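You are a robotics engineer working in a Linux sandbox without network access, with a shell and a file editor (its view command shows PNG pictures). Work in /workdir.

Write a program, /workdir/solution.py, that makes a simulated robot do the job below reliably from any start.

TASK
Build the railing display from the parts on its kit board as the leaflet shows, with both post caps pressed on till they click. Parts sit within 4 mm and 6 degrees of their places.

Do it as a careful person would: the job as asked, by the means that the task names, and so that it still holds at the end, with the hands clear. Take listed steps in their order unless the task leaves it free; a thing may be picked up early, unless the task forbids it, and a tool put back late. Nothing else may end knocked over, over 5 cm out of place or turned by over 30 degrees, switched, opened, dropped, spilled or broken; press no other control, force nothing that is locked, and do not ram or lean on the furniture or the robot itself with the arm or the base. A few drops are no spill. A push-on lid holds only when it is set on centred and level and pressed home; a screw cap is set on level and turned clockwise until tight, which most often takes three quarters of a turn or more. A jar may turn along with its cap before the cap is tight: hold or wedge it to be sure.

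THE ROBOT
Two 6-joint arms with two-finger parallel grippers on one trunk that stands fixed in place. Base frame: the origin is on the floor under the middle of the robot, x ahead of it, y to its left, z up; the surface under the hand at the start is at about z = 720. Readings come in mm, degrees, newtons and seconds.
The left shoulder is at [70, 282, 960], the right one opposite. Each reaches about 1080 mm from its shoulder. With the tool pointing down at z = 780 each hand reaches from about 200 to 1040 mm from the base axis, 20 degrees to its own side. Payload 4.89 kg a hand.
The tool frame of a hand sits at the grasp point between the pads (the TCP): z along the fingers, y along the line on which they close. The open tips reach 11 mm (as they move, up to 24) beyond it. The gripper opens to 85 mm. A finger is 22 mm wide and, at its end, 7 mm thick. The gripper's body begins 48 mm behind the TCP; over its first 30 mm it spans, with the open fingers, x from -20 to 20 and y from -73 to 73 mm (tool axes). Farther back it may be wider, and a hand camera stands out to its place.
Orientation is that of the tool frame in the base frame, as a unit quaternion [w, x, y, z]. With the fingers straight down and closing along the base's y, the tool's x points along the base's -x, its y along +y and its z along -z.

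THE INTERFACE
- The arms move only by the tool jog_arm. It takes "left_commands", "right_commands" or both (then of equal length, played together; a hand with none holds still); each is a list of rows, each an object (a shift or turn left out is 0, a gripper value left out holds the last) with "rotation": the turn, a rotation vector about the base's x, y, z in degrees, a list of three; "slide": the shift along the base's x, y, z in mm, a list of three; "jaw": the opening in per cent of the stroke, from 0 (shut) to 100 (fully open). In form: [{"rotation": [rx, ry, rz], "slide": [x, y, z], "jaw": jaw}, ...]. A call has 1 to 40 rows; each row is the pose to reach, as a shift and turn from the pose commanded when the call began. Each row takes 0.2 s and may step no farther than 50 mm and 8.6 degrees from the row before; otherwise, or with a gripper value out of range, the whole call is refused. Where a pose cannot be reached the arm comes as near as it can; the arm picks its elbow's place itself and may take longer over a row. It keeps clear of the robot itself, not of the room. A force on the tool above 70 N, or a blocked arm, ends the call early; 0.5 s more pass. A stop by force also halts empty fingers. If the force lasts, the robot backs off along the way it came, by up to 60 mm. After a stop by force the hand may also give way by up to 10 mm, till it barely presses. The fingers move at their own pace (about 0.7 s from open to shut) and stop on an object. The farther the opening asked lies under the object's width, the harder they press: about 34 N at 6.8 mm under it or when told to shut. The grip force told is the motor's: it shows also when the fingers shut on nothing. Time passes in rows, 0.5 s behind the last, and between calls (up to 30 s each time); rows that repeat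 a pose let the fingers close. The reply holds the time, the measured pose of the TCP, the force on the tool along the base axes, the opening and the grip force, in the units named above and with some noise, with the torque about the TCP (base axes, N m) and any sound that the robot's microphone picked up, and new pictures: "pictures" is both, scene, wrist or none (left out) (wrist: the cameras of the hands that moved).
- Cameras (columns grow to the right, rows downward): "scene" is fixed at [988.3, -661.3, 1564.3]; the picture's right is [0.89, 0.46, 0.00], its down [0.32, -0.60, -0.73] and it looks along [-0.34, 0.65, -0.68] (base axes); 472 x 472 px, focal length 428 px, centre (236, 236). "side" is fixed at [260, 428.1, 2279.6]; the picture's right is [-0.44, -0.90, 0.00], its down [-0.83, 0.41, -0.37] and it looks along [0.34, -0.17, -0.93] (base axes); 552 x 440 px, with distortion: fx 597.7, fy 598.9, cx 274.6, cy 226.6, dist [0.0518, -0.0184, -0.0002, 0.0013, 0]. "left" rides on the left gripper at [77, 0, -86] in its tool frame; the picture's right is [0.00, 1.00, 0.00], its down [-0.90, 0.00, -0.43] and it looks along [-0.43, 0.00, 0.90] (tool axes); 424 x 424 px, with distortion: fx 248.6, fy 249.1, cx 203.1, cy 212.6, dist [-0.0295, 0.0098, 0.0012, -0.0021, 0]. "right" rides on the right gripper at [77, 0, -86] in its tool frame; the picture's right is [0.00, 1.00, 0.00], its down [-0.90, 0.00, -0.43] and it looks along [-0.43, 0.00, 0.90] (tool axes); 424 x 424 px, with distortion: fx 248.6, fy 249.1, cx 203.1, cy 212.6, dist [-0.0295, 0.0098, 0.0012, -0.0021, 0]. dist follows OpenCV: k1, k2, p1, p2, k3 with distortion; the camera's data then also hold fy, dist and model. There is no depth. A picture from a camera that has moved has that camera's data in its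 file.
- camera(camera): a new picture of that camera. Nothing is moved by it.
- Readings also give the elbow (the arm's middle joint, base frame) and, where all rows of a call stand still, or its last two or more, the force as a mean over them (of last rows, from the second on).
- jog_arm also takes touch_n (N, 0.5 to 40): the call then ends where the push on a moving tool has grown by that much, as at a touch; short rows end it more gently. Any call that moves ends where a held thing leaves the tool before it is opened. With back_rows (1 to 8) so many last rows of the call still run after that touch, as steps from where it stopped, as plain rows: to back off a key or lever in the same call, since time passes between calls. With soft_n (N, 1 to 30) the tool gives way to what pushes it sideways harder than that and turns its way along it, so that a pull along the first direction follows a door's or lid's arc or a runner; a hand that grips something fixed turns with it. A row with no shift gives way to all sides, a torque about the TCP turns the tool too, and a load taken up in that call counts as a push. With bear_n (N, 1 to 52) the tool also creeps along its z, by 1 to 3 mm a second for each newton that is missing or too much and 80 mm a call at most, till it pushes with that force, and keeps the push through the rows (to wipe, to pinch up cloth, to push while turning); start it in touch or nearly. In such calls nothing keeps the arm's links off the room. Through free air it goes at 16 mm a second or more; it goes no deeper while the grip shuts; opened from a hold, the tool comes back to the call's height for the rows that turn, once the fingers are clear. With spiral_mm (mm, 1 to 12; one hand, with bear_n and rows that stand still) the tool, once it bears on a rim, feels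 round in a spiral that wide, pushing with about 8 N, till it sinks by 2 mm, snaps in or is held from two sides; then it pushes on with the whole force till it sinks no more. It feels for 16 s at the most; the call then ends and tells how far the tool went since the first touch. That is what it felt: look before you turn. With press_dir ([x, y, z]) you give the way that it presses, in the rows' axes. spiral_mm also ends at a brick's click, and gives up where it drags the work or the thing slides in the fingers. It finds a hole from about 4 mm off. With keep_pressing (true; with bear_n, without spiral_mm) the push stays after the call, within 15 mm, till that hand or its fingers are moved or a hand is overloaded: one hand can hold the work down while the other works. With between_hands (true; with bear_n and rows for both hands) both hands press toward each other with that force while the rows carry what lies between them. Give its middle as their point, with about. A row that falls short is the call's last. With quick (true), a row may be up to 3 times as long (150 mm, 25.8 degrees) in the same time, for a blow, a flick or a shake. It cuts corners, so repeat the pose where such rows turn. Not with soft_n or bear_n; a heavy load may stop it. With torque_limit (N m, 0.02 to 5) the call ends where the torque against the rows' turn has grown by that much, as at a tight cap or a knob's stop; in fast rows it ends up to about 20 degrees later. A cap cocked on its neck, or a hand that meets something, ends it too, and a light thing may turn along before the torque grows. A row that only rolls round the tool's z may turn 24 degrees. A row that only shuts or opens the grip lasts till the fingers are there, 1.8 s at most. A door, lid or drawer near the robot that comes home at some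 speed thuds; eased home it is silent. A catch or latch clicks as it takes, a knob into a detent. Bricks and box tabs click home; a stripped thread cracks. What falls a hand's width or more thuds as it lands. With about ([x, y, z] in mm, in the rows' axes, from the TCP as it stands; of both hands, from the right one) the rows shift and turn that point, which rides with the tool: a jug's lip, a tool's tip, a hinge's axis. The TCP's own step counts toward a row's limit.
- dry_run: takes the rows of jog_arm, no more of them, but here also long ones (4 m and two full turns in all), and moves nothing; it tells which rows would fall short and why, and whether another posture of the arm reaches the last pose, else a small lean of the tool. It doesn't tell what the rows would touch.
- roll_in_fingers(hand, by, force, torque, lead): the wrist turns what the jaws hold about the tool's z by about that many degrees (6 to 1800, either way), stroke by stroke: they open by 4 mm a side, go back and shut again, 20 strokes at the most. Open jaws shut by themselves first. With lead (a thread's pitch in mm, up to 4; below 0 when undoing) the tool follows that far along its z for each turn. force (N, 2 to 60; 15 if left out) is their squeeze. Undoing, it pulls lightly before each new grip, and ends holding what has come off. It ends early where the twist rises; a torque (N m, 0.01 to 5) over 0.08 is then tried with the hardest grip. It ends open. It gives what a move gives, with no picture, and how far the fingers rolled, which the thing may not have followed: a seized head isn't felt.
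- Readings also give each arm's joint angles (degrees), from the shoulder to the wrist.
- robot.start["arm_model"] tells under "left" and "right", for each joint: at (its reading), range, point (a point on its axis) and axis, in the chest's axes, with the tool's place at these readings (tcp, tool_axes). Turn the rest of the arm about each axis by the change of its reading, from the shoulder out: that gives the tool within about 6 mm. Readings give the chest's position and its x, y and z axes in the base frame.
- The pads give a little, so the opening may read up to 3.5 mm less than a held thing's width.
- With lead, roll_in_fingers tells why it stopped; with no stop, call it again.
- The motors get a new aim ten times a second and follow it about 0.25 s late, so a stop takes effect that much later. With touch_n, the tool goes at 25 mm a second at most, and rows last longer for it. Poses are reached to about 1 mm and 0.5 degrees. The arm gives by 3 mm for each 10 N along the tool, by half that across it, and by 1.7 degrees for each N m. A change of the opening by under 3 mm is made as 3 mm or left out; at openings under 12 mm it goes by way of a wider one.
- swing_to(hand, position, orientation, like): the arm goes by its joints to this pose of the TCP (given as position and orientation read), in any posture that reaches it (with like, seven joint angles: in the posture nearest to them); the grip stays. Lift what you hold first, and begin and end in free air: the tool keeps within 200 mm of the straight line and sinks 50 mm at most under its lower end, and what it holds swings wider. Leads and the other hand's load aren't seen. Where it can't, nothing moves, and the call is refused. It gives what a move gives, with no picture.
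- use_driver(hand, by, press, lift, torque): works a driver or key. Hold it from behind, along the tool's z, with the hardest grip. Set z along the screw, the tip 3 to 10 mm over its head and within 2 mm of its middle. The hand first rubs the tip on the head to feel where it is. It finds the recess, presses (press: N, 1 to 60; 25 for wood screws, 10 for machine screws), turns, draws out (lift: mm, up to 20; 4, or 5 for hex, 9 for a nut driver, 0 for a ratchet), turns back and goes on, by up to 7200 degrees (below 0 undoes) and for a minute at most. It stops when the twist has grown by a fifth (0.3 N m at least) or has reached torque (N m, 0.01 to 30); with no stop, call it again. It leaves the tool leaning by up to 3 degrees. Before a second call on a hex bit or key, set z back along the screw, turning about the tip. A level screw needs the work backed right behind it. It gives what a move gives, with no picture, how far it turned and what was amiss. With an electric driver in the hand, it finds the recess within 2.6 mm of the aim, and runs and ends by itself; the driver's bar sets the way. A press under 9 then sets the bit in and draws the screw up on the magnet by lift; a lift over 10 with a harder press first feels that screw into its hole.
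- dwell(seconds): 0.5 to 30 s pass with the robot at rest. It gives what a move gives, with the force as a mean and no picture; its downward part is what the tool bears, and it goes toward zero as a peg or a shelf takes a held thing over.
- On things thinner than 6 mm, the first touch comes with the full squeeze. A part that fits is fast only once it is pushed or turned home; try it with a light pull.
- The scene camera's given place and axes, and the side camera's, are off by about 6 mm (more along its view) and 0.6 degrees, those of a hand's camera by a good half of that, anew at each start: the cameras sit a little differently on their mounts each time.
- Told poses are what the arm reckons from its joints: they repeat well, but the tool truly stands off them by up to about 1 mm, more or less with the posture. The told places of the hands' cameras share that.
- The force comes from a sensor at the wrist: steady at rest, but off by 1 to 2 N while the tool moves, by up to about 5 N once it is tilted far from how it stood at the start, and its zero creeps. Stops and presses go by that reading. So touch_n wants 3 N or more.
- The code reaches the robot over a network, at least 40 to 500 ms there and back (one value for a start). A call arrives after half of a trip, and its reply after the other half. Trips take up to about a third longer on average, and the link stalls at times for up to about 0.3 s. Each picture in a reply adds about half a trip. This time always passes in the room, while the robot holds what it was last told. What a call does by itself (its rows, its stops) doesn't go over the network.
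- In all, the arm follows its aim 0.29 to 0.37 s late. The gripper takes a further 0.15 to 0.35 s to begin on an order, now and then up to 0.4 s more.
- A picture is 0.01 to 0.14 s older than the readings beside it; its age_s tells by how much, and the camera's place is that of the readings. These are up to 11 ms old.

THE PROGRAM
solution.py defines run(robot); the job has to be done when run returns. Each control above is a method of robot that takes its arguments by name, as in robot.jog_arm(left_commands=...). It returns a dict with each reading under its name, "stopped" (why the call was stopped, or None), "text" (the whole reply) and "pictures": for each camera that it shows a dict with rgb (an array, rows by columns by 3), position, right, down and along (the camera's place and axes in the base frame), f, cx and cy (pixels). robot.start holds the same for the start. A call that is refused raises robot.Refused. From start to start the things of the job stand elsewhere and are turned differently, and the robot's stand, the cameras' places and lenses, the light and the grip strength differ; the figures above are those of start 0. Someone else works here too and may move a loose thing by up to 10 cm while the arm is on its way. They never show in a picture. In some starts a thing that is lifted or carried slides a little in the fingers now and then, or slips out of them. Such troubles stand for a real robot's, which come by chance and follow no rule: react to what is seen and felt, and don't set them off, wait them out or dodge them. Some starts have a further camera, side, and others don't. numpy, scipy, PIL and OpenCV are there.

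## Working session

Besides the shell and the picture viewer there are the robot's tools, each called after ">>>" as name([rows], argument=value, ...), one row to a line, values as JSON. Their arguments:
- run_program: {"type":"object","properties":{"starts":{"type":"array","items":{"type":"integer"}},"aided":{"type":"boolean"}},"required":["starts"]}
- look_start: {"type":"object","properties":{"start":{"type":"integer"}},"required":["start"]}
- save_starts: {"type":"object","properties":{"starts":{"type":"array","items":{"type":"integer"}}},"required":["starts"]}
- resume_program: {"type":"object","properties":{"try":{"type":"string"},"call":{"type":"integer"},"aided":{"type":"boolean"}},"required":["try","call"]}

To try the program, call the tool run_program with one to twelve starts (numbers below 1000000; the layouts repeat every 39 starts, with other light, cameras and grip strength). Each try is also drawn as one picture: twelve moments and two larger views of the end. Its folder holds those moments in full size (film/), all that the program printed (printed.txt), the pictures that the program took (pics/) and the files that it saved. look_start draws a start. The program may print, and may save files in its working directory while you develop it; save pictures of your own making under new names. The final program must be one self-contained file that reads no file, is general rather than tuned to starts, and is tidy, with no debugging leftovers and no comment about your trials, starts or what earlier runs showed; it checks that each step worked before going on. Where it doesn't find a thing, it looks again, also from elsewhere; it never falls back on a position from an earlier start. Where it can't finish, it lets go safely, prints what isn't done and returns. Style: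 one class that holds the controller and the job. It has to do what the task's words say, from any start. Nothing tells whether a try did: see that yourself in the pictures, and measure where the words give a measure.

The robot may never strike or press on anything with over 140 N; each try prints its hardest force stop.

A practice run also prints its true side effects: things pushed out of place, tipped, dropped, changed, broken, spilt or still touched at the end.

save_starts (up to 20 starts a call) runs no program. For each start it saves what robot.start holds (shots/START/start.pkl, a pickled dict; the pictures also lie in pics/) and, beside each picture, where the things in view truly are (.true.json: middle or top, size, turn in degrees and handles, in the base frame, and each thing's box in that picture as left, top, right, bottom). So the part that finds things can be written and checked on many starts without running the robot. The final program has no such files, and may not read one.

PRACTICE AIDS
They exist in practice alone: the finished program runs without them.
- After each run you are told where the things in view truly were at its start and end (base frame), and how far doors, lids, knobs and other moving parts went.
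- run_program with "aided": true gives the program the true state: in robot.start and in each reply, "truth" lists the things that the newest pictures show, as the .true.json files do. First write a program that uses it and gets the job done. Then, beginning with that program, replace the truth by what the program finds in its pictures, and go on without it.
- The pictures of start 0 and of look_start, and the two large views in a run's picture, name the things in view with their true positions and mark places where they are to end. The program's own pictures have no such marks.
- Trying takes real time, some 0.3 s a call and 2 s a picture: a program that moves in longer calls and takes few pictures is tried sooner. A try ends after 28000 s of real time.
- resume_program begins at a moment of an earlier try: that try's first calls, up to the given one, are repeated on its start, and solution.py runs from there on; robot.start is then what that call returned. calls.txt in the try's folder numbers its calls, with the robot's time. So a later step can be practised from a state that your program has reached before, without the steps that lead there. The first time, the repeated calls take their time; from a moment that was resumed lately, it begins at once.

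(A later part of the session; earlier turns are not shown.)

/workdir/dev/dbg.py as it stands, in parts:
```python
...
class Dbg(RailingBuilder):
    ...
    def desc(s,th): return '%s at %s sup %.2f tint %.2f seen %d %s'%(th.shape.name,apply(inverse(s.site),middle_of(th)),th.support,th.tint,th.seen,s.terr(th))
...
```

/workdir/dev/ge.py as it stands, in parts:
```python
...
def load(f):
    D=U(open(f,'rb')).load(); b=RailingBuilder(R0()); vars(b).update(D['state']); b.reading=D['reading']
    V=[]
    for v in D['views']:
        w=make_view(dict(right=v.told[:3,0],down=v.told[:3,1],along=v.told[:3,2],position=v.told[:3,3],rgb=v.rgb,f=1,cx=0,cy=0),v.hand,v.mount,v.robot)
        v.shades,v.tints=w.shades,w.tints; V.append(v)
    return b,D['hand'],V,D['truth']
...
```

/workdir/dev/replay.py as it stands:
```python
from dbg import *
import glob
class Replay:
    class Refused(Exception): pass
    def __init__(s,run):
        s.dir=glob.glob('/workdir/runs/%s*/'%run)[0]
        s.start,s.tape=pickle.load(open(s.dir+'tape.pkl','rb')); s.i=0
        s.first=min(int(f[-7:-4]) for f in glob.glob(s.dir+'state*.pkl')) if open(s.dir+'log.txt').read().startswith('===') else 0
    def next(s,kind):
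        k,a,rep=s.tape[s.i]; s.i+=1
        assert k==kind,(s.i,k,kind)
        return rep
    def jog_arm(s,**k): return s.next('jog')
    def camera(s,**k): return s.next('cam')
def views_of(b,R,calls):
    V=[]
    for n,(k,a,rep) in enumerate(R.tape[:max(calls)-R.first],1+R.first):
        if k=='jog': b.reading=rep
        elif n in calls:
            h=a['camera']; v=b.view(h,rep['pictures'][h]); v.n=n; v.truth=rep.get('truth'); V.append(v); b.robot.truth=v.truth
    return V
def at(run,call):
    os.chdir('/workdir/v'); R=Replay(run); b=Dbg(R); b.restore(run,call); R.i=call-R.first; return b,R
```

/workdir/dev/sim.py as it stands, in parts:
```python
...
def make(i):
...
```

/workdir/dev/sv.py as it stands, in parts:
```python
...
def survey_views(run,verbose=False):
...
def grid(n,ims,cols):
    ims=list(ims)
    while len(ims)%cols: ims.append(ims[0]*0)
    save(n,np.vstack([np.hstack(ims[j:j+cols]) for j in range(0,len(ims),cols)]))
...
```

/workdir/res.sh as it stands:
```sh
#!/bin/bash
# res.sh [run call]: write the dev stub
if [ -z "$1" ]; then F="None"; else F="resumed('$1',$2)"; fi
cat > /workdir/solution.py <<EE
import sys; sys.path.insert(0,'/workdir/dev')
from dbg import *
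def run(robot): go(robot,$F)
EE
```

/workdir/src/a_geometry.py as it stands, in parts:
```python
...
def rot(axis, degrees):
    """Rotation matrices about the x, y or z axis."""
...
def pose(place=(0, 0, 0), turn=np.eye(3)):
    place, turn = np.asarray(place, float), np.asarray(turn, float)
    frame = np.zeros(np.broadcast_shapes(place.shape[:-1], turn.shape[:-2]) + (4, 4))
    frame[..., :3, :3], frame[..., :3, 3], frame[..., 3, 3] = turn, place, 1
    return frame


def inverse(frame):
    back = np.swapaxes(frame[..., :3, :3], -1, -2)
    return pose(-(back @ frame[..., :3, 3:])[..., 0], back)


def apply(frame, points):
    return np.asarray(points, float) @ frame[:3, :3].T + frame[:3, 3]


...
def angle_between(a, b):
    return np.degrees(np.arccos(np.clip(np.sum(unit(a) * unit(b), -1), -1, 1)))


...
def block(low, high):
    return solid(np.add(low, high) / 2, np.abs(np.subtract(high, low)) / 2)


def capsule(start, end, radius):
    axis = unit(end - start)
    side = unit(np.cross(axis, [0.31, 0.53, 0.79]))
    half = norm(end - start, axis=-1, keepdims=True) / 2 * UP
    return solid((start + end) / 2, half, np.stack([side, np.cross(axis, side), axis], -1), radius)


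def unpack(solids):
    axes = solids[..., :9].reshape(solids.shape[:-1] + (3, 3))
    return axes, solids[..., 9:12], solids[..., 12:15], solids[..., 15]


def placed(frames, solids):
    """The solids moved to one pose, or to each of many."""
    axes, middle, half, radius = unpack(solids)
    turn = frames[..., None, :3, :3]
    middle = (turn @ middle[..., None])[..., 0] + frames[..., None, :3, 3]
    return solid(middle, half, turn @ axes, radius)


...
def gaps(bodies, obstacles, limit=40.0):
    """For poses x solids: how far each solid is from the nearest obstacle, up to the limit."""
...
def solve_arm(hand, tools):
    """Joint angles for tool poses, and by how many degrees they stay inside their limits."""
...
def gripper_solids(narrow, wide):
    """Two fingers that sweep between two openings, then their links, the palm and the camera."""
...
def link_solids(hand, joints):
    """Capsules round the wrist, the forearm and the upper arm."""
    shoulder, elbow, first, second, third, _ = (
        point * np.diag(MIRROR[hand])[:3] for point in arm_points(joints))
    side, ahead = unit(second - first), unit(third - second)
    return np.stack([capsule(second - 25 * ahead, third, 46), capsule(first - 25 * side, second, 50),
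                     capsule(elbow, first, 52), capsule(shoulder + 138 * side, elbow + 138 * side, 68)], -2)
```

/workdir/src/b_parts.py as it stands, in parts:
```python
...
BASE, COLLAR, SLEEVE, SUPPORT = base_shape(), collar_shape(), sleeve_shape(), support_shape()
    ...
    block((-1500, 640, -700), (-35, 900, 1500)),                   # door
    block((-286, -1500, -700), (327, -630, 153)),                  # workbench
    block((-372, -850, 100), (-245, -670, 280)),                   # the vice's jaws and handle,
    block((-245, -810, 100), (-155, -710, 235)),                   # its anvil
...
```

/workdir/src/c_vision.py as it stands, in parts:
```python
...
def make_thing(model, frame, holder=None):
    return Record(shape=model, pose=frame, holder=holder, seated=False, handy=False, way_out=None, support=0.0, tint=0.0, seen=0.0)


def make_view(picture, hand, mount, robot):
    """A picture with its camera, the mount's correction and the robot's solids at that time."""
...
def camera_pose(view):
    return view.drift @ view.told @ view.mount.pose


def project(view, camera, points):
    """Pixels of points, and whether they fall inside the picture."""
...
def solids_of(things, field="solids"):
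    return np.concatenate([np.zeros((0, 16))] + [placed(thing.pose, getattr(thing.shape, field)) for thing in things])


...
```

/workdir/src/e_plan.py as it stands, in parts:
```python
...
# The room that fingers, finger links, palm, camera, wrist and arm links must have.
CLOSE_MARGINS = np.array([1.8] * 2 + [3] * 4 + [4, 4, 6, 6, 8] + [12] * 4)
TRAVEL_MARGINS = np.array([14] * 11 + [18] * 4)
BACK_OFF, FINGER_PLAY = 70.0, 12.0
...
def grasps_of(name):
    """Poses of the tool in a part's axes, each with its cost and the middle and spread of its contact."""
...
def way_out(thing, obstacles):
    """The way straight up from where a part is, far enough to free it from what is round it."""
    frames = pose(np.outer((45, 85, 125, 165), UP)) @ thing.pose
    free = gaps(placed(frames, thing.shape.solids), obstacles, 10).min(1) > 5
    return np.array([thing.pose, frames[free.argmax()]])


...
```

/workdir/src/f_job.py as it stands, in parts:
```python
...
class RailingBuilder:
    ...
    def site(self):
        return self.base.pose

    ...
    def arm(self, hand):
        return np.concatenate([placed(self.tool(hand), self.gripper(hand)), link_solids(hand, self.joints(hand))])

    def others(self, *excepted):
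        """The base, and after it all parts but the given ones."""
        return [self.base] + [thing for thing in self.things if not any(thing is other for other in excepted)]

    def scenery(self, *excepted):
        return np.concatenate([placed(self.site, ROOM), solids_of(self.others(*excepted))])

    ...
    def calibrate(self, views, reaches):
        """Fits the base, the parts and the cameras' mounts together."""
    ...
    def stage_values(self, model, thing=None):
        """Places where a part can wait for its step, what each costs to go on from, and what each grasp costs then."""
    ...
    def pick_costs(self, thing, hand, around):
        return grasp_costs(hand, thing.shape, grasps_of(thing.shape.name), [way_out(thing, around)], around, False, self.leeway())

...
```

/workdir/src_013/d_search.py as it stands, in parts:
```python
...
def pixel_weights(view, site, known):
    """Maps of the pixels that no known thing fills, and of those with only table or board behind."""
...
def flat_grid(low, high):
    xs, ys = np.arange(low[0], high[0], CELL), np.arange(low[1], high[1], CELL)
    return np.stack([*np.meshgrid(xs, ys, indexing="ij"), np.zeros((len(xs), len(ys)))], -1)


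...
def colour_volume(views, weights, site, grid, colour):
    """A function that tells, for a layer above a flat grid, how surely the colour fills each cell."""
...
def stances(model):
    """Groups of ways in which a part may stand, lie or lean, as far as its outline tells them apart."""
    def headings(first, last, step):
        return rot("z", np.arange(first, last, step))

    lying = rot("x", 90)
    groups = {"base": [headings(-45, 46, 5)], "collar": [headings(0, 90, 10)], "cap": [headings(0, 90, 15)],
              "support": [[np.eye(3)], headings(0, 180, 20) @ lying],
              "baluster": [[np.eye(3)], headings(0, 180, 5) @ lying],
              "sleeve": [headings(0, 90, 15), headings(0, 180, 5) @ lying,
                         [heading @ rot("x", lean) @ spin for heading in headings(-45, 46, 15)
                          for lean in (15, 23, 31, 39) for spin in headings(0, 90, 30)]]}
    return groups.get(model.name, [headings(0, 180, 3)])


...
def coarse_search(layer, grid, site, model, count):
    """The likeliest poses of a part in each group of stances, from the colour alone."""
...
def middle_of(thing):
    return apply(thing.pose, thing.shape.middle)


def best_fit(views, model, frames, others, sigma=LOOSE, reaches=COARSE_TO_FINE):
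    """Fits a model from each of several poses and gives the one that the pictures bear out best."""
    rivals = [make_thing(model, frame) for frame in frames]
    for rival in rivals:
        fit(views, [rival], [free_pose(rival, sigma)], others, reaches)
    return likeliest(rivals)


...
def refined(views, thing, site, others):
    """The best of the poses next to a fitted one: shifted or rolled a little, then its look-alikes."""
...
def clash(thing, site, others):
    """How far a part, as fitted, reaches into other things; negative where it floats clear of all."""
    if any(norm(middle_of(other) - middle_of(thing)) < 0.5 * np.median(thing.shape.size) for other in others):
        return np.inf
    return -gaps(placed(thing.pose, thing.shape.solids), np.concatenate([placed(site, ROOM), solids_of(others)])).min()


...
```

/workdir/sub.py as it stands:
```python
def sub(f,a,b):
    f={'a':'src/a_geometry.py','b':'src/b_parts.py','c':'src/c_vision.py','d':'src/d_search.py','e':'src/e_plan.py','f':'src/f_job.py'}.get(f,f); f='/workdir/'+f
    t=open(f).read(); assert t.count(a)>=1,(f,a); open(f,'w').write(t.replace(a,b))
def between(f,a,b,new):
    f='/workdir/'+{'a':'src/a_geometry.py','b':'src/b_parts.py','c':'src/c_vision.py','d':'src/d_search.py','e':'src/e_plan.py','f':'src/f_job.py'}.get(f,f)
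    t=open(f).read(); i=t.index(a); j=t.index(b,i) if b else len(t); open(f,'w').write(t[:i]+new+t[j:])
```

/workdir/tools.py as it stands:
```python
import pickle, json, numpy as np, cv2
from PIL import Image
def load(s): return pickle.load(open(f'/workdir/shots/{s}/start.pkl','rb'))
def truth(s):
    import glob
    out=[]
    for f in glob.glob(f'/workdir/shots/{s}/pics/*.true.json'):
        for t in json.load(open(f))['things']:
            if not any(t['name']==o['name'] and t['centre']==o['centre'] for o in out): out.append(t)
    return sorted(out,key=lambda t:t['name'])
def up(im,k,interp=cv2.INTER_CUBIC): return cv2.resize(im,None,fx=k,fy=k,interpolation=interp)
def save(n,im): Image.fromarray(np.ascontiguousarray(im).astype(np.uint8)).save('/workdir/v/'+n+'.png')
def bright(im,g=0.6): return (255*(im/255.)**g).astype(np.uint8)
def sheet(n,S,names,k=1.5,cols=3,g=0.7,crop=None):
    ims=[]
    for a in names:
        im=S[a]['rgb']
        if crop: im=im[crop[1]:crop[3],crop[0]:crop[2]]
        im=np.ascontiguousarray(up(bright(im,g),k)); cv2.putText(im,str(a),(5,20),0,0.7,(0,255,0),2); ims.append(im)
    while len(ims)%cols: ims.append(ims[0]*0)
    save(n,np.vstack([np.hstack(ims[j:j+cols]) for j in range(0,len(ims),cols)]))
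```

View /workdir/v/a.png

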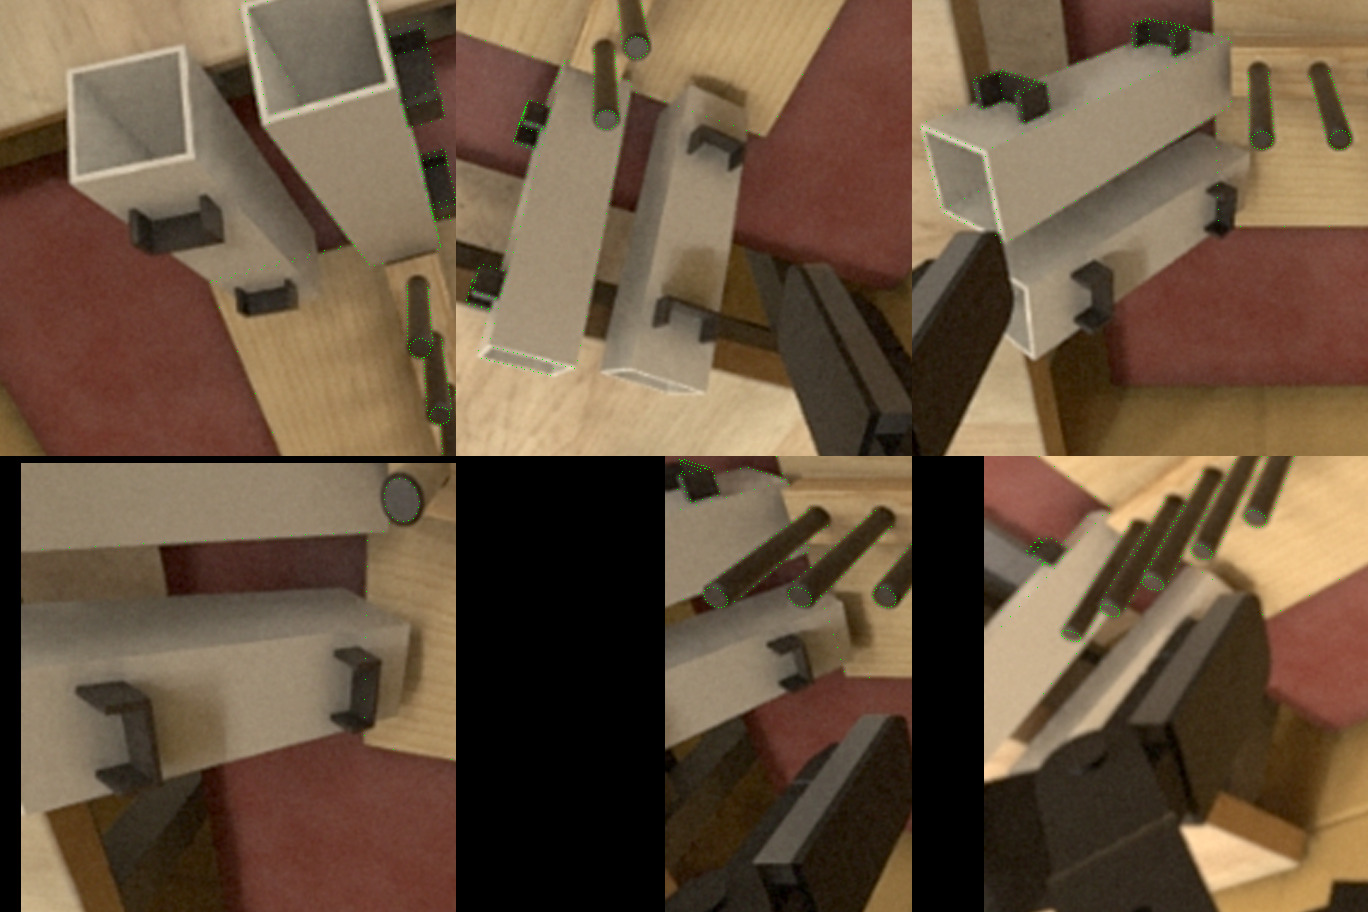

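```bash
cd /workdir/dev && cat /tmp/sim1.txt; cat > t1.py <<'EOF'
from sv import *
b,V=survey_views('013_start37'); b.calibrate(V,COARSE_TO_FINE)
class U(pickle.Unpickler):
    def persistent_load(_,n): return MODELS[n]
S=U(open('/workdir/surv/37.pkl','rb')).load(); b.things=S['things']; others=b.others(); site=b.site
grid_=flat_grid(TABLE_LOW-20,TABLE_HIGH)
known=np.concatenate([placed(site,POSTS),solids_of(others[1:],'shade')]); W=[pixel_weights(v,site,known) for v in V]
layer=colour_volume(V,W,site,grid_,WHITE)
for fr in coarse_search(layer,grid_,site,SLEEVE,3):
    th=make_thing(SLEEVE,fr); c=clash(th,site,others); print('rough',apply(inverse(site),middle_of(th)),'tilt %.0f clash %.1f'%(angle_between(fr[:3,2],UP),c))
    if c<60:
        th=best_fit(V,SLEEVE,[fr],others); print('   fit',b.desc(th),'%.1f'%clash(th,site,others))
        th=refined(V,th,site,others); print('   ref',b.desc(th),'%.1f'%clash(th,site,others))
EOF
python t1.py
```

```text
rough [  18. -527.   99.] tilt 0 clash 7.3
   fit sleeve at [  14.8 -525.8   99.2] sup 0.19 tint 0.33 seen 722 vs truth [-24.6  33.5  -1. ] yaw 73.6/86 tilt 1.2/35 9.1
   ref sleeve at [  17.1 -527.6   77.7] sup 0.19 tint 0.39 seen 658 vs truth [-33.6  25.5 -22.5] yaw 164.8/86 tilt 0.2/35 21.5
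rough [  42. -551.   99.] tilt 0 clash -0.0
   fit sleeve at [  43.5 -548.7   99.8] sup 0.18 tint 0.44 seen 790 vs truth [ 3.9 10.7 -0.1] yaw 74.9/86 tilt 2.0/35 0.2
   ref sleeve at [  45.6 -543.8   97.6] sup 0.22 tint 0.49 seen 807 vs truth [ 6.1 15.5 -1.8] yaw 73.6/86 tilt 5.6/35 4.1
rough [  42. -527.   99.] tilt 0 clash 7.3
   fit sleeve at [  41.9 -527.5  103.8] sup 0.20 tint 0.45 seen 593 vs truth [ 8.5 25.8  4. ] yaw 16.8/86 tilt 2.7/35 6.3
   ref sleeve at [  40.3 -530.8  105.7] sup 0.22 tint 0.50 seen 617 vs truth [ 7.1 22.   6. ] yaw 12.9/86 tilt 3.7/35 2.6
rough [  86. -563.   17.] tilt 90 clash 25.2
   fit sleeve at [  81.1 -563.    24.5] sup 0.23 tint 0.44 seen 616 vs truth [ 45.   -5.5 -75.7] yaw 48.8/86 tilt 88.4/35 26.8
   ref sleeve at [  97.4 -579.3   28. ] sup 0.26 tint 0.52 seen 660 vs truth [ 61.5 -22.  -72.2] yaw 47.3/86 tilt 90.0/35 44.4
rough [  58. -571.   17.] tilt 90 clash 54.5
   fit sleeve at [  55.7 -568.6   25.8] sup 0.26 tint 0.56 seen 540 vs truth [ 22.5 -15.9 -74.5] yaw 12.5/86 tilt 86.3/35 53.7
   ref sleeve at [  58.5 -575.7   41.8] sup 0.35 tint 0.59 seen 463 vs truth [ 14.2 -26.9 -67. ] yaw -141.2/86 tilt 80.6/35 61.7
rough [  34. -495.   28.] tilt 90 clash 0.0
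   fit sleeve at [  34.7 -494.6   32. ] sup 0.22 tint 0.36 seen 667 vs truth [  1.4  58.7 -68.3] yaw 16.4/86 tilt 89.3/35 -2.4
   ref sleeve at [  36.8 -492.6   38.3] sup 0.26 tint 0.38 seen 593 vs truth [ -9.8  56.6 -69.4] yaw -161.8/86 tilt 90.4/35 10.7
rough [  30.  -547.   104.7] tilt 15 clash 0.4
   fit sleeve at [  29.2 -545.1  104.2] sup 0.30 tint 0.66 seen 588 vs truth [-4.3  7.9  5.9] yaw 14.7/86 tilt 15.8/35 1.4
   ref sleeve at [  35.5 -546.4   94.7] sup 0.32 tint 0.69 seen 545 vs truth [ 2.4  4.4 -4.1] yaw 0.6/86 tilt 17.7/35 10.7
rough [  26.  -519.   104.7] tilt 15 clash 7.0
   fit sleeve at [  23.  -521.2  104.8] sup 0.27 tint 0.53 seen 616 vs truth [-10.4  31.5   6.5] yaw 12.6/86 tilt 13.9/35 6.6
   ref sleeve at [  24.  -524.3  103.8] sup 0.28 tint 0.56 seen 601 vs truth [-9.4 28.3  5.5] yaw 12.6/86 tilt 13.3/35 7.6
rough [  38.  -567.   104.7] tilt 15 clash 0.4
   fit sleeve at [  33.7 -564.3  109.6] sup 0.28 tint 0.66 seen 562 vs truth [  0.1 -10.9  11.3] yaw 18.0/86 tilt 15.6/35 -4.1
   ref sleeve at [  33.9 -552.4   92. ] sup 0.31 tint 0.67 seen 551 vs truth [ 0.4  0.7 -6.2] yaw 15.8/86 tilt 20.3/35 13.8
```

```bash
cd /workdir && python - <<'EOF'
from sub import *
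sub('d','''                         [heading @ rot("x", lean) @ spin for heading in headings(-45, 46, 15)
                          for lean in (15, 23, 31, 39) for spin in headings(0, 90, 30)]]}''','''                         *([heading @ rot("x", lean) @ spin for heading in headings(-45, 46, 15)
                            for spin in headings(0, 90, 30)] for lean in (16, 24, 32, 40))]}''')
EOF
cd dev; python t1.py | grep -v rough | awk 'NR%2==0' | cut -c1-150; cat /tmp/sim1.txt
```

```text
   ref sleeve at [  17.1 -527.6   77.7] sup 0.19 tint 0.39 seen 658 vs truth [-33.6  25.5 -22.5] yaw 164.8/86 tilt 0.2/35 21.5
   ref sleeve at [  45.6 -543.8   97.6] sup 0.22 tint 0.49 seen 807 vs truth [ 6.1 15.5 -1.8] yaw 73.6/86 tilt 5.6/35 4.1
   ref sleeve at [  40.3 -530.8  105.7] sup 0.22 tint 0.50 seen 617 vs truth [ 7.1 22.   6. ] yaw 12.9/86 tilt 3.7/35 2.6
   ref sleeve at [  97.4 -579.3   28. ] sup 0.26 tint 0.52 seen 660 vs truth [ 61.5 -22.  -72.2] yaw 47.3/86 tilt 90.0/35 44.4
   ref sleeve at [  58.5 -575.7   41.8] sup 0.35 tint 0.59 seen 463 vs truth [ 14.2 -26.9 -67. ] yaw -141.2/86 tilt 80.6/35 61.7
   ref sleeve at [  36.8 -492.6   38.3] sup 0.26 tint 0.38 seen 593 vs truth [ -9.8  56.6 -69.4] yaw -161.8/86 tilt 90.4/35 10.7
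   ref sleeve at [  35.7 -546.7   94.2] sup 0.33 tint 0.69 seen 549 vs truth [ 2.6  4.1 -4.7] yaw 0.4/86 tilt 17.8/35 11.2
   ref sleeve at [  28.7 -528.9   87.3] sup 0.28 tint 0.61 seen 568 vs truth [ -4.7  23.8 -11.1] yaw 13.0/86 tilt 14.9/35 21.3
   ref sleeve at [  31.7 -550.2   92.8] sup 0.31 tint 0.69 seen 543 vs truth [-1.7  2.4 -5.5] yaw 12.1/86 tilt 21.6/35 12.9
   ref sleeve at [  42.2 -543.2   74. ] sup 0.58 tint 0.77 seen 410 vs truth [ -0.4  -0.1 -31.1] yaw -94.5/86 tilt 32.5/35 26.0
   ref sleeve at [  41.  -558.5   95.6] sup 0.77 tint 0.88 seen 862 vs truth [-0.4 -0.5  0.6] yaw 85.4/86 tilt 35.3/35 4.4
   ref sleeve at [  26.8 -533.9  103.6] sup 0.34 tint 0.58 seen 506 vs truth [-16.3   8.4   0.4] yaw -97.3/86 tilt 21.8/35 4.5
   ref sleeve at [  41.  -558.5   95.6] sup 0.77 tint 0.88 seen 859 vs truth [-0.4 -0.5  0.6] yaw 85.4/86 tilt 35.3/35 4.4
   ref sleeve at [  13.8 -534.2  111.1] sup 0.26 tint 0.53 seen 667 vs truth [-20.   17.4  14.5] yaw 6.4/86 tilt 28.6/35 15.0
   ref sleeve at [  39.6 -560.5   92.5] sup 0.40 tint 0.66 seen 875 vs truth [-3.  -2.4 -2.6] yaw 94.7/86 tilt 34.8/35 7.2
   ref sleeve at [  41.  -558.5   95.6] sup 0.77 tint 0.88 seen 859 vs truth [-0.4 -0.5  0.6] yaw 85.4/86 tilt 35.3/35 4.4
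   ref sleeve at [  41.  -558.5   95.6] sup 0.77 tint 0.88 seen 859 vs truth [-0.4 -0.5  0.6] yaw 85.4/86 tilt 35.3/35 4.4
   ref sleeve at [  19.3 -526.9   99.5] sup 0.24 tint 0.39 seen 771 vs truth [-15.8  26.4   4.6] yaw 20.3/86 tilt 37.9/35 24.4
8 [863 182] * col:l16 col:l29 sle:l60  t118 cpu22 ['sleeve: no hand can take it where it lies; trying again']
10 [862 183] * col:l30 col:l30 sle:l45 sle:r14>[51 -315 head]sle:l59>[-56 403 head]sle:l44>[-44 371 ly59]sle:l15 sup:l15 bot:l0 gui:l14 bal:l30 bal:l30 bal:l45 bal:l45 bal:l45 han:l15 cap:l15 cap:l30  t779 cpu35 
```

```bash
cd /workdir/dev && timeout 300 python sv.py 013_start37; cat /tmp/sim1.txt; cat > t2.py <<'EOF'
from sim import *
for i in (7,25,31,37,8,10,19,38,2):
    b=make(i)
    for t in b.things:
        if t.shape is SLEEVE and abs(t.pose[2,2])<.99:
            S=placed(t.pose,SLEEVE.solids); R=placed(b.site,ROOM)
            print(i,b.site[:2,3],apply(inverse(b.site),middle_of(t)),'z',t.pose[:3,2].round(2).tolist(),'x',t.pose[:3,0].round(2).tolist(),'bench %.1f table %.1f base %.1f'%(gaps(S,R[4:5]).min(),gaps(S,R[:1]).min(),gaps(S,solids_of([b.base])).min()))
EOF
python t2.py
```

```text
013_start37 missing [] cpu 24
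    BAD hand rail at [-195.4 -325.1    8.2] sup 0.79 tint 0.84 seen 166 vs truth [-0.3 -0.1 -0.1] yaw 93.1/-87 tilt 12.8/16
8 [863 182] * col:l16 col:l29 sle:l60  t118 cpu22 ['sleeve: no hand can take it where it lies; trying again']
10 [862 183] * col:l30 col:l30 sle:l45 sle:r14>[51 -315 head]sle:l59>[-56 403 head]sle:l44>[-44 371 ly59]sle:l15 sup:l15 bot:l0 gui:l14 bal:l30 bal:l30 bal:l45 bal:l45 bal:l45 han:l15 cap:l15 cap:l30  t779 cpu35 
25 [812 232] * col:l29 col:l29 sle:l60 sle:r21 sup:l16 bot:l0 gui:l1 bal:l15 bal:l15 bal:l15 bal:l30 bal:l30 han:l15 cap:l14 cap:l15  t654 cpu20 
31 [813 183] * col:l29 col:l29 sle:l29 sle:r5 sup:l31 bot:l0 gui:l1 bal:l14 bal:l14 bal:l30 bal:l30 bal:l45 han:l14 cap:l0 cap:l14  t666 cpu16 
7 [812.5 183. ] [  62.7 -562.    97. ] z [0.11, -0.53, 0.84] x [0.98, 0.21, -0.0] bench -4.3 table 0.1 base 2.6
25 [812.7 232.7] [  63.8 -560.1  102.2] z [0.04, -0.39, 0.92] x [0.1, -0.91, -0.39] bench -3.3 table 1.0 base 6.5
31 [813.2 183.4] [  74.8 -559.9  101. ] z [-0.0, -0.42, 0.91] x [-0.0, -0.91, -0.42] bench -4.2 table 0.3 base 6.7
37 [813.4 182.8] [ -51.2 -567.6   97.2] z [-0.0, -0.53, 0.85] x [-1.0, 0.0, -0.0] bench -4.8 table 0.1 base -2.6
37 [813.4 182.8] [  41.1 -558.6   95.5] z [-0.05, -0.58, 0.82] x [0.06, 0.81, 0.58] bench -4.6 table 0.6 base 0.7
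8 [863.5 183. ] [ 175.7 -515.9   23.9] z [0.99, 0.12, -0.0] x [0.11, -0.96, -0.24] bench 40.0 table 0.6 base 1.1
10 [862.6 183.6] [ 218.5 -449.1   36.5] z [0.96, 0.29, -0.0] x [-0.01, 0.01, -1.0] bench 40.0 table 1.0 base 9.1
19 [813.8 182.9] [ 209.3 -233.2   23.2] z [0.91, 0.4, -0.05] x [0.05, -0.0, 1.0] bench 40.0 table 0.5 base 0.2
38 [813.1 182.6] [ 223.1 -431.5   17.3] z [1.0, 0.04, -0.0] x [-0.04, 1.0, -0.0] bench 40.0 table -0.1 base 2.0
2 [813.7 182.3] [ 223.3 -217.4   17.2] z [1.0, 0.0, -0.0] x [0.0, -1.0, -0.0] bench 40.0 table -0.0 base 3.1
```

>>> look_start(start=8)

```text
t: 0.0
left_position: [675.5, 253.5, 1041.3]
left_orientation: [0.0, 0.0, 1.0, 0.0]
left_force: [0.0, 0.0, 0.0]
left_torque: [0.0, 0.0, 0.0]
left_grip_width: 85.3
left_grasp_force: 0.1
left_joint angles: [3.0, 19.1, 0.0, 82.4, 101.6, 90.0, 3.0]
left_elbow: [199.0, 405.9, 1361.9]
right_position: [535.2, -163.6, 1088.1]
right_orientation: [0.0, -0.002, 1.0, 0.001]
right_force: [0.0, 0.0, 0.0]
right_torque: [0.0, 0.0, 0.0]
right_grip_width: 85.3
right_grasp_force: 0.1
right_joint angles: [14.0, 4.7, 0.0, 93.2, 97.9, 90.0, 13.8]
right_elbow: [92.1, -404.9, 1384.0]
chest position: [0.0, -0.0, 960.0]
chest axes: [[1.0, -0.0004, 0.0], [0.0004, 1.0, 0.0], [0.0, 0.0, 1.0]]
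pictures: runs/015_start8/pics/000_scene.png, runs/015_start8/pics/000_right.png, runs/015_start8/pics/000_left.png, runs/015_start8/pics/000_side.png
```

View /workdir/runs/015_start8/pics/000_scene.png

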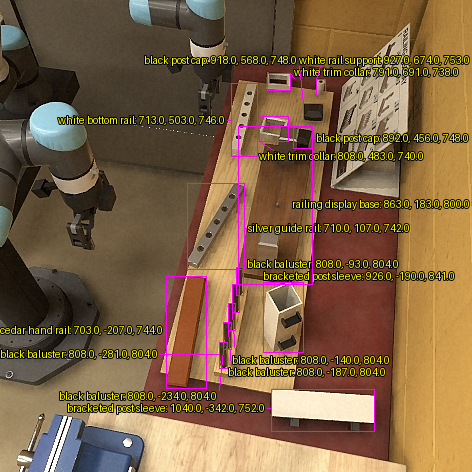

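```bash
cd /workdir && python - <<'EOF'
from sub import *
sub('b',"(327, -630, 153))","(327, -633, 151))")
EOF
cd dev; cat /tmp/sim1.txt | tail -4; cat > t2.py <<'EOF'
from sim import *
b=make(8)
th=[t for t in b.things if t.shape is SLEEVE and abs(t.pose[2,2])<.5][0]
G=grasps_of('sleeve'); print(len(G.costs))
around=b.scenery(th)
print(way_out(th,around)[:,:3,3])
pc=b.pick_costs(th,'right',around).costs; print('pick ok',np.isfinite(pc).sum())
for i in np.nonzero(np.isfinite(pc))[0]: T=th.pose@G.frames[i]; print(i,G.frames[i][:3,3],'z',T[:3,2].round(2).tolist(),'y',T[:3,1].round(2).tolist(),'x',T[:3,0].round(2).tolist(),'%.1f'%pc[i])
fr,val,st=b.stage_values(SLEEVE); print(len(fr),np.sort(val)[:40:4]); print(st[1][np.isfinite(pc)])
T=th.pose@G.frames; J,room=solve_arm('right',T); ok=room>0; print('reach',ok.sum())
bod=np.concatenate([placed(T[ok],gripper_solids(56,68)),link_solids('right',J[ok])],1); g=gaps(bod,around)-CLOSE_MARGINS
for i,k in sorted(zip(g.min(1),range(len(g))),reverse=True)[:14]: print('%.1f'%i,g[k].argmin(),G.frames[ok][k][:3,3],T[ok][k][:3,2].round(2).tolist(),'room %.0f'%room[ok][k])
EOF
python t2.py
```

```text
31 [813 183] * col:l29 col:l29 sle:l29 sle:r5 sup:l31 bot:l0 gui:l1 bal:l14 bal:l14 bal:l30 bal:l30 bal:l45 han:l14 cap:l0 cap:l14  t666 cpu16 
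7 [812 183] * col:l29 col:l30 sle:l29>[-140 116 up]sle:l15 sle:r12 sup:l28 bot:l0 gui:l0 bal:l14 bal:l14 bal:l30 bal:l30 bal:l45 han:l14 cap:l0 cap:l14  t671 cpu21 
38 [813 182] * col:l29 col:l14>[-55 387 up]col:l29 sle:l45 sle:r14>[51 -363 ly89]sle:r14 sup:l14 bot:l0 gui:l0 bal:l14 bal:l14 bal:l30 bal:l30 bal:l45 han:l14 cap:l0 cap:l8  t677 cpu22 
19 [813 182] * col:l29 col:l30 sle:r15>[-175 -539 up]sle:l44 sle:r27>[28 -363 ly89]sle:l29 sup:l14 bot:l0 gui:l0 bal:l14 bal:l15 bal:l30 bal:l30 bal:l45 han:l14 cap:l0 cap:l15  t720 cpu26 
600
[[ 929.2 -346.   755.1]
 [ 929.2 -346.   800.1]]
pick ok 0
58 [4.5 4.5 4.5 4.6 4.7 4.8 5.8 9.3 inf inf]
[]
reach 73
-6.8 13 [ -0.  -25.2  14. ] [-0.03, 0.24, -0.97] room 5
-6.8 13 [ -0.  -25.2  14. ] [-0.03, 0.24, -0.97] room 17
-15.1 13 [ -0.  -11.2  14. ] [-0.03, 0.24, -0.97] room 5
-15.1 13 [ -0.  -11.2  14. ] [-0.03, 0.24, -0.97] room 17
-16.5 13 [ -0.  -24.8  11.1] [0.23, 0.26, -0.94] room 2
-16.5 13 [ -0.  -24.8  11.1] [0.23, 0.26, -0.94] room 39
-27.6 13 [ -0.  -10.8  11.1] [0.23, 0.26, -0.94] room 2
-27.6 13 [ -0.  -10.8  11.1] [0.23, 0.26, -0.94] room 38
-30.5 13 [ -0.  -24.8  77.1] [0.23, 0.26, -0.94] room 1
-30.5 13 [ -0.  -24.8  77.1] [0.23, 0.26, -0.94] room 17
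-48.1 13 [ -0.  -23.7  74.4] [0.47, 0.26, -0.84] room 34
-51.6 13 [ -0.  -23.7 104.4] [0.47, 0.26, -0.84] room 27
-66.8 13 [-0.  -9.7  8.4] [0.47, 0.26, -0.84] room 41
-67.4 13 [ -0.  -23.7   8.4] [0.47, 0.26, -0.84] room 42
```

```bash
cd /workdir/dev && cat > t1.py <<'EOF'
from sv import *
import json
b,V=survey_views('013_start8'); b.calibrate(V,COARSE_TO_FINE)
print([ (t['name'],apply(inverse(b.site),t['centre']),t.get('size')) for t in b.robot.truth if 'vice' in t['name'] or 'bench' in t['name']])
R=Replay('013_start8'); P=R.start['pictures']
vs=[]
for c in P:
    if c=='left': continue
    v=make_view(P[c],c,b.mounts.get(c,Record(pose=np.eye(4))),np.zeros((0,16))); v.rgb=P[c]['rgb']; vs.append(v)
vs+=V[6:]
out=[]
c=apply(b.site,(-270,-760,220))
for v in vs:
    p,ok=project(v,camera_pose(v),c[None])
    if not ok[0] and not (np.abs(p[0]-212)<260).all(): continue
    k=3 if norm(camera_pose(v)[:3,3]-c)>600 else 1.6
    im=np.ascontiguousarray(up(bright(v.rgb,.75),k))
    for s in placed(b.site,ROOM[5:]):
        ax,m,h,_=unpack(s); C=np.array(list(product((-1,1),repeat=3)))
        for a in C:
            for d in C:
                if np.abs(a-d).sum()==2:
                    q=(project(v,camera_pose(v),m+(np.linspace(a,d,12)*h)@ax.T)[0]+.5)*k
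                    cv2.polylines(im,[q.astype(np.int32)],False,(0,255,0),1)
    im=np.pad(im,((400,400),(400,400),(0,0))); x,y=(p[0]*k+400).astype(int); out.append(im[y-220:y+220,x-220:x+220])
grid('a',out[:6],3)
EOF
python t1.py
```

```text
[('vice jaw', array([-280.6, -763.9,  219.2]), None)]
```

View /workdir/v/a.png

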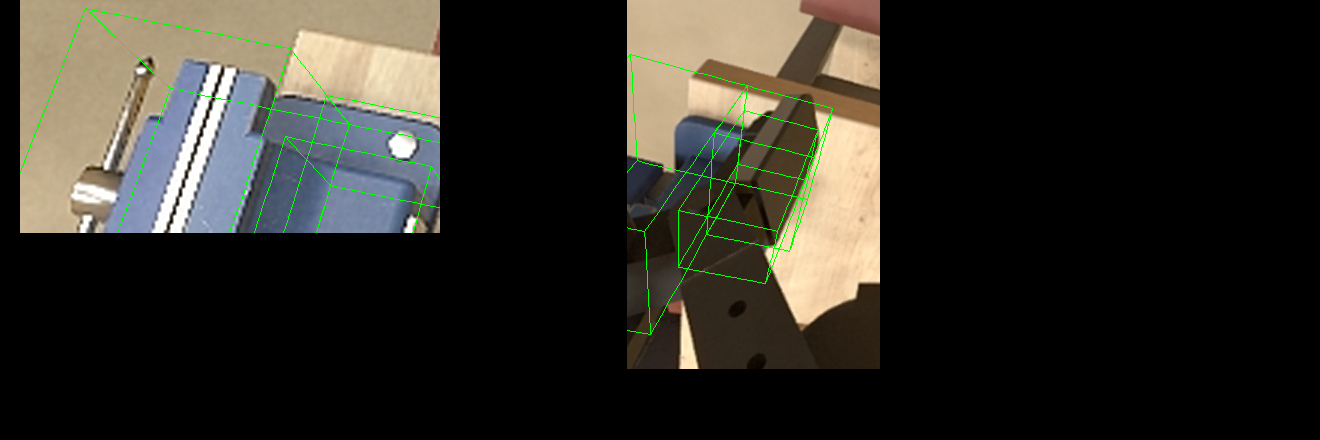

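```bash
cd /workdir && python - <<'EOF'
from sub import *
sub('a','''"""Capsules round the wrist, the forearm and the upper arm."""''','''"""Capsules round the wrist, the forearm, the elbow and the upper arm."""''')
sub('a','''                     capsule(elbow, first, 52), capsule(shoulder + 138 * side, elbow + 138 * side, 68)], -2)''','''                     capsule(elbow, first, 43), capsule(elbow + 15 * side, elbow + 138 * side, 60),
                     capsule(shoulder + 138 * side, elbow + 138 * side, 65)], -2)''')
sub('e',"[12] * 4)","[12] * 5)")
sub('e',"[18] * 4)","[18] * 5)")
sub('b',"block((-372, -850, 100), (-245, -670, 280)),","block((-372, -850, 100), (-245, -680, 280)),")
EOF
cd dev; (python sim.py 37 33 2 > /tmp/sim1.txt &); python sim.py 8 19 38; sleep 5; cat /tmp/sim1.txt; cd ..; ./res.sh
```

```text
8 [863 182] * col:l16 col:l29 sle:l60 sle:r13>[28 -364 ly89]sle:r14>[-152 116 up]sle:l45 sup:l14 bot:l0 gui:l14 bal:l30 bal:l30 bal:l45 bal:l45 bal:l45 han:l29 cap:l14 cap:l14  t720 cpu27 
19 [813 182] * col:l29 col:l30 sle:r15>[-175 -539 up]sle:l44 sle:r27>[28 -363 ly89]sle:l29 sup:l14 bot:l0 gui:l0 bal:l14 bal:l15 bal:l30 bal:l30 bal:l45 han:l14 cap:l0 cap:l15  t720 cpu27 
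38 [813 182] * col:l29 col:l14>[-55 387 up]col:l29 sle:l45 sle:r14>[51 -363 ly89]sle:r14 sup:l14 bot:l0 gui:l0 bal:l14 bal:l14 bal:l30 bal:l30 bal:l45 han:l14 cap:l0 cap:l8  t677 cpu23 
37 [813 182] * col:l30 col:l29 sle:r17>[-176 -540 up]sle:l44 sle:r65 sup:l28 bot:l0 gui:l0 bal:l14 bal:l15 bal:l30 bal:l30 bal:l45 han:l19 cap:l1 cap:l17  t665 cpu26 
33 [812 283] * col:l28 col:l30 sle:l30 sle:l44 sup:l13 bot:l1 gui:l0 bal:l15 bal:l14 bal:l15 bal:l15 bal:l30 han:l14 cap:l0 cap:l13  t669 cpu20 
2 [813 182] * col:l15 col:l29 sle:l44 sle:r14>[-127 196 head]sle:l59>[-55 356 ly-60]sle:l15 sup:l15 bot:l0 gui:l0 bal:l14 bal:l15 bal:l30 bal:l30 bal:l45 han:l14 cap:l0 cap:l29  t728 cpu33 
```

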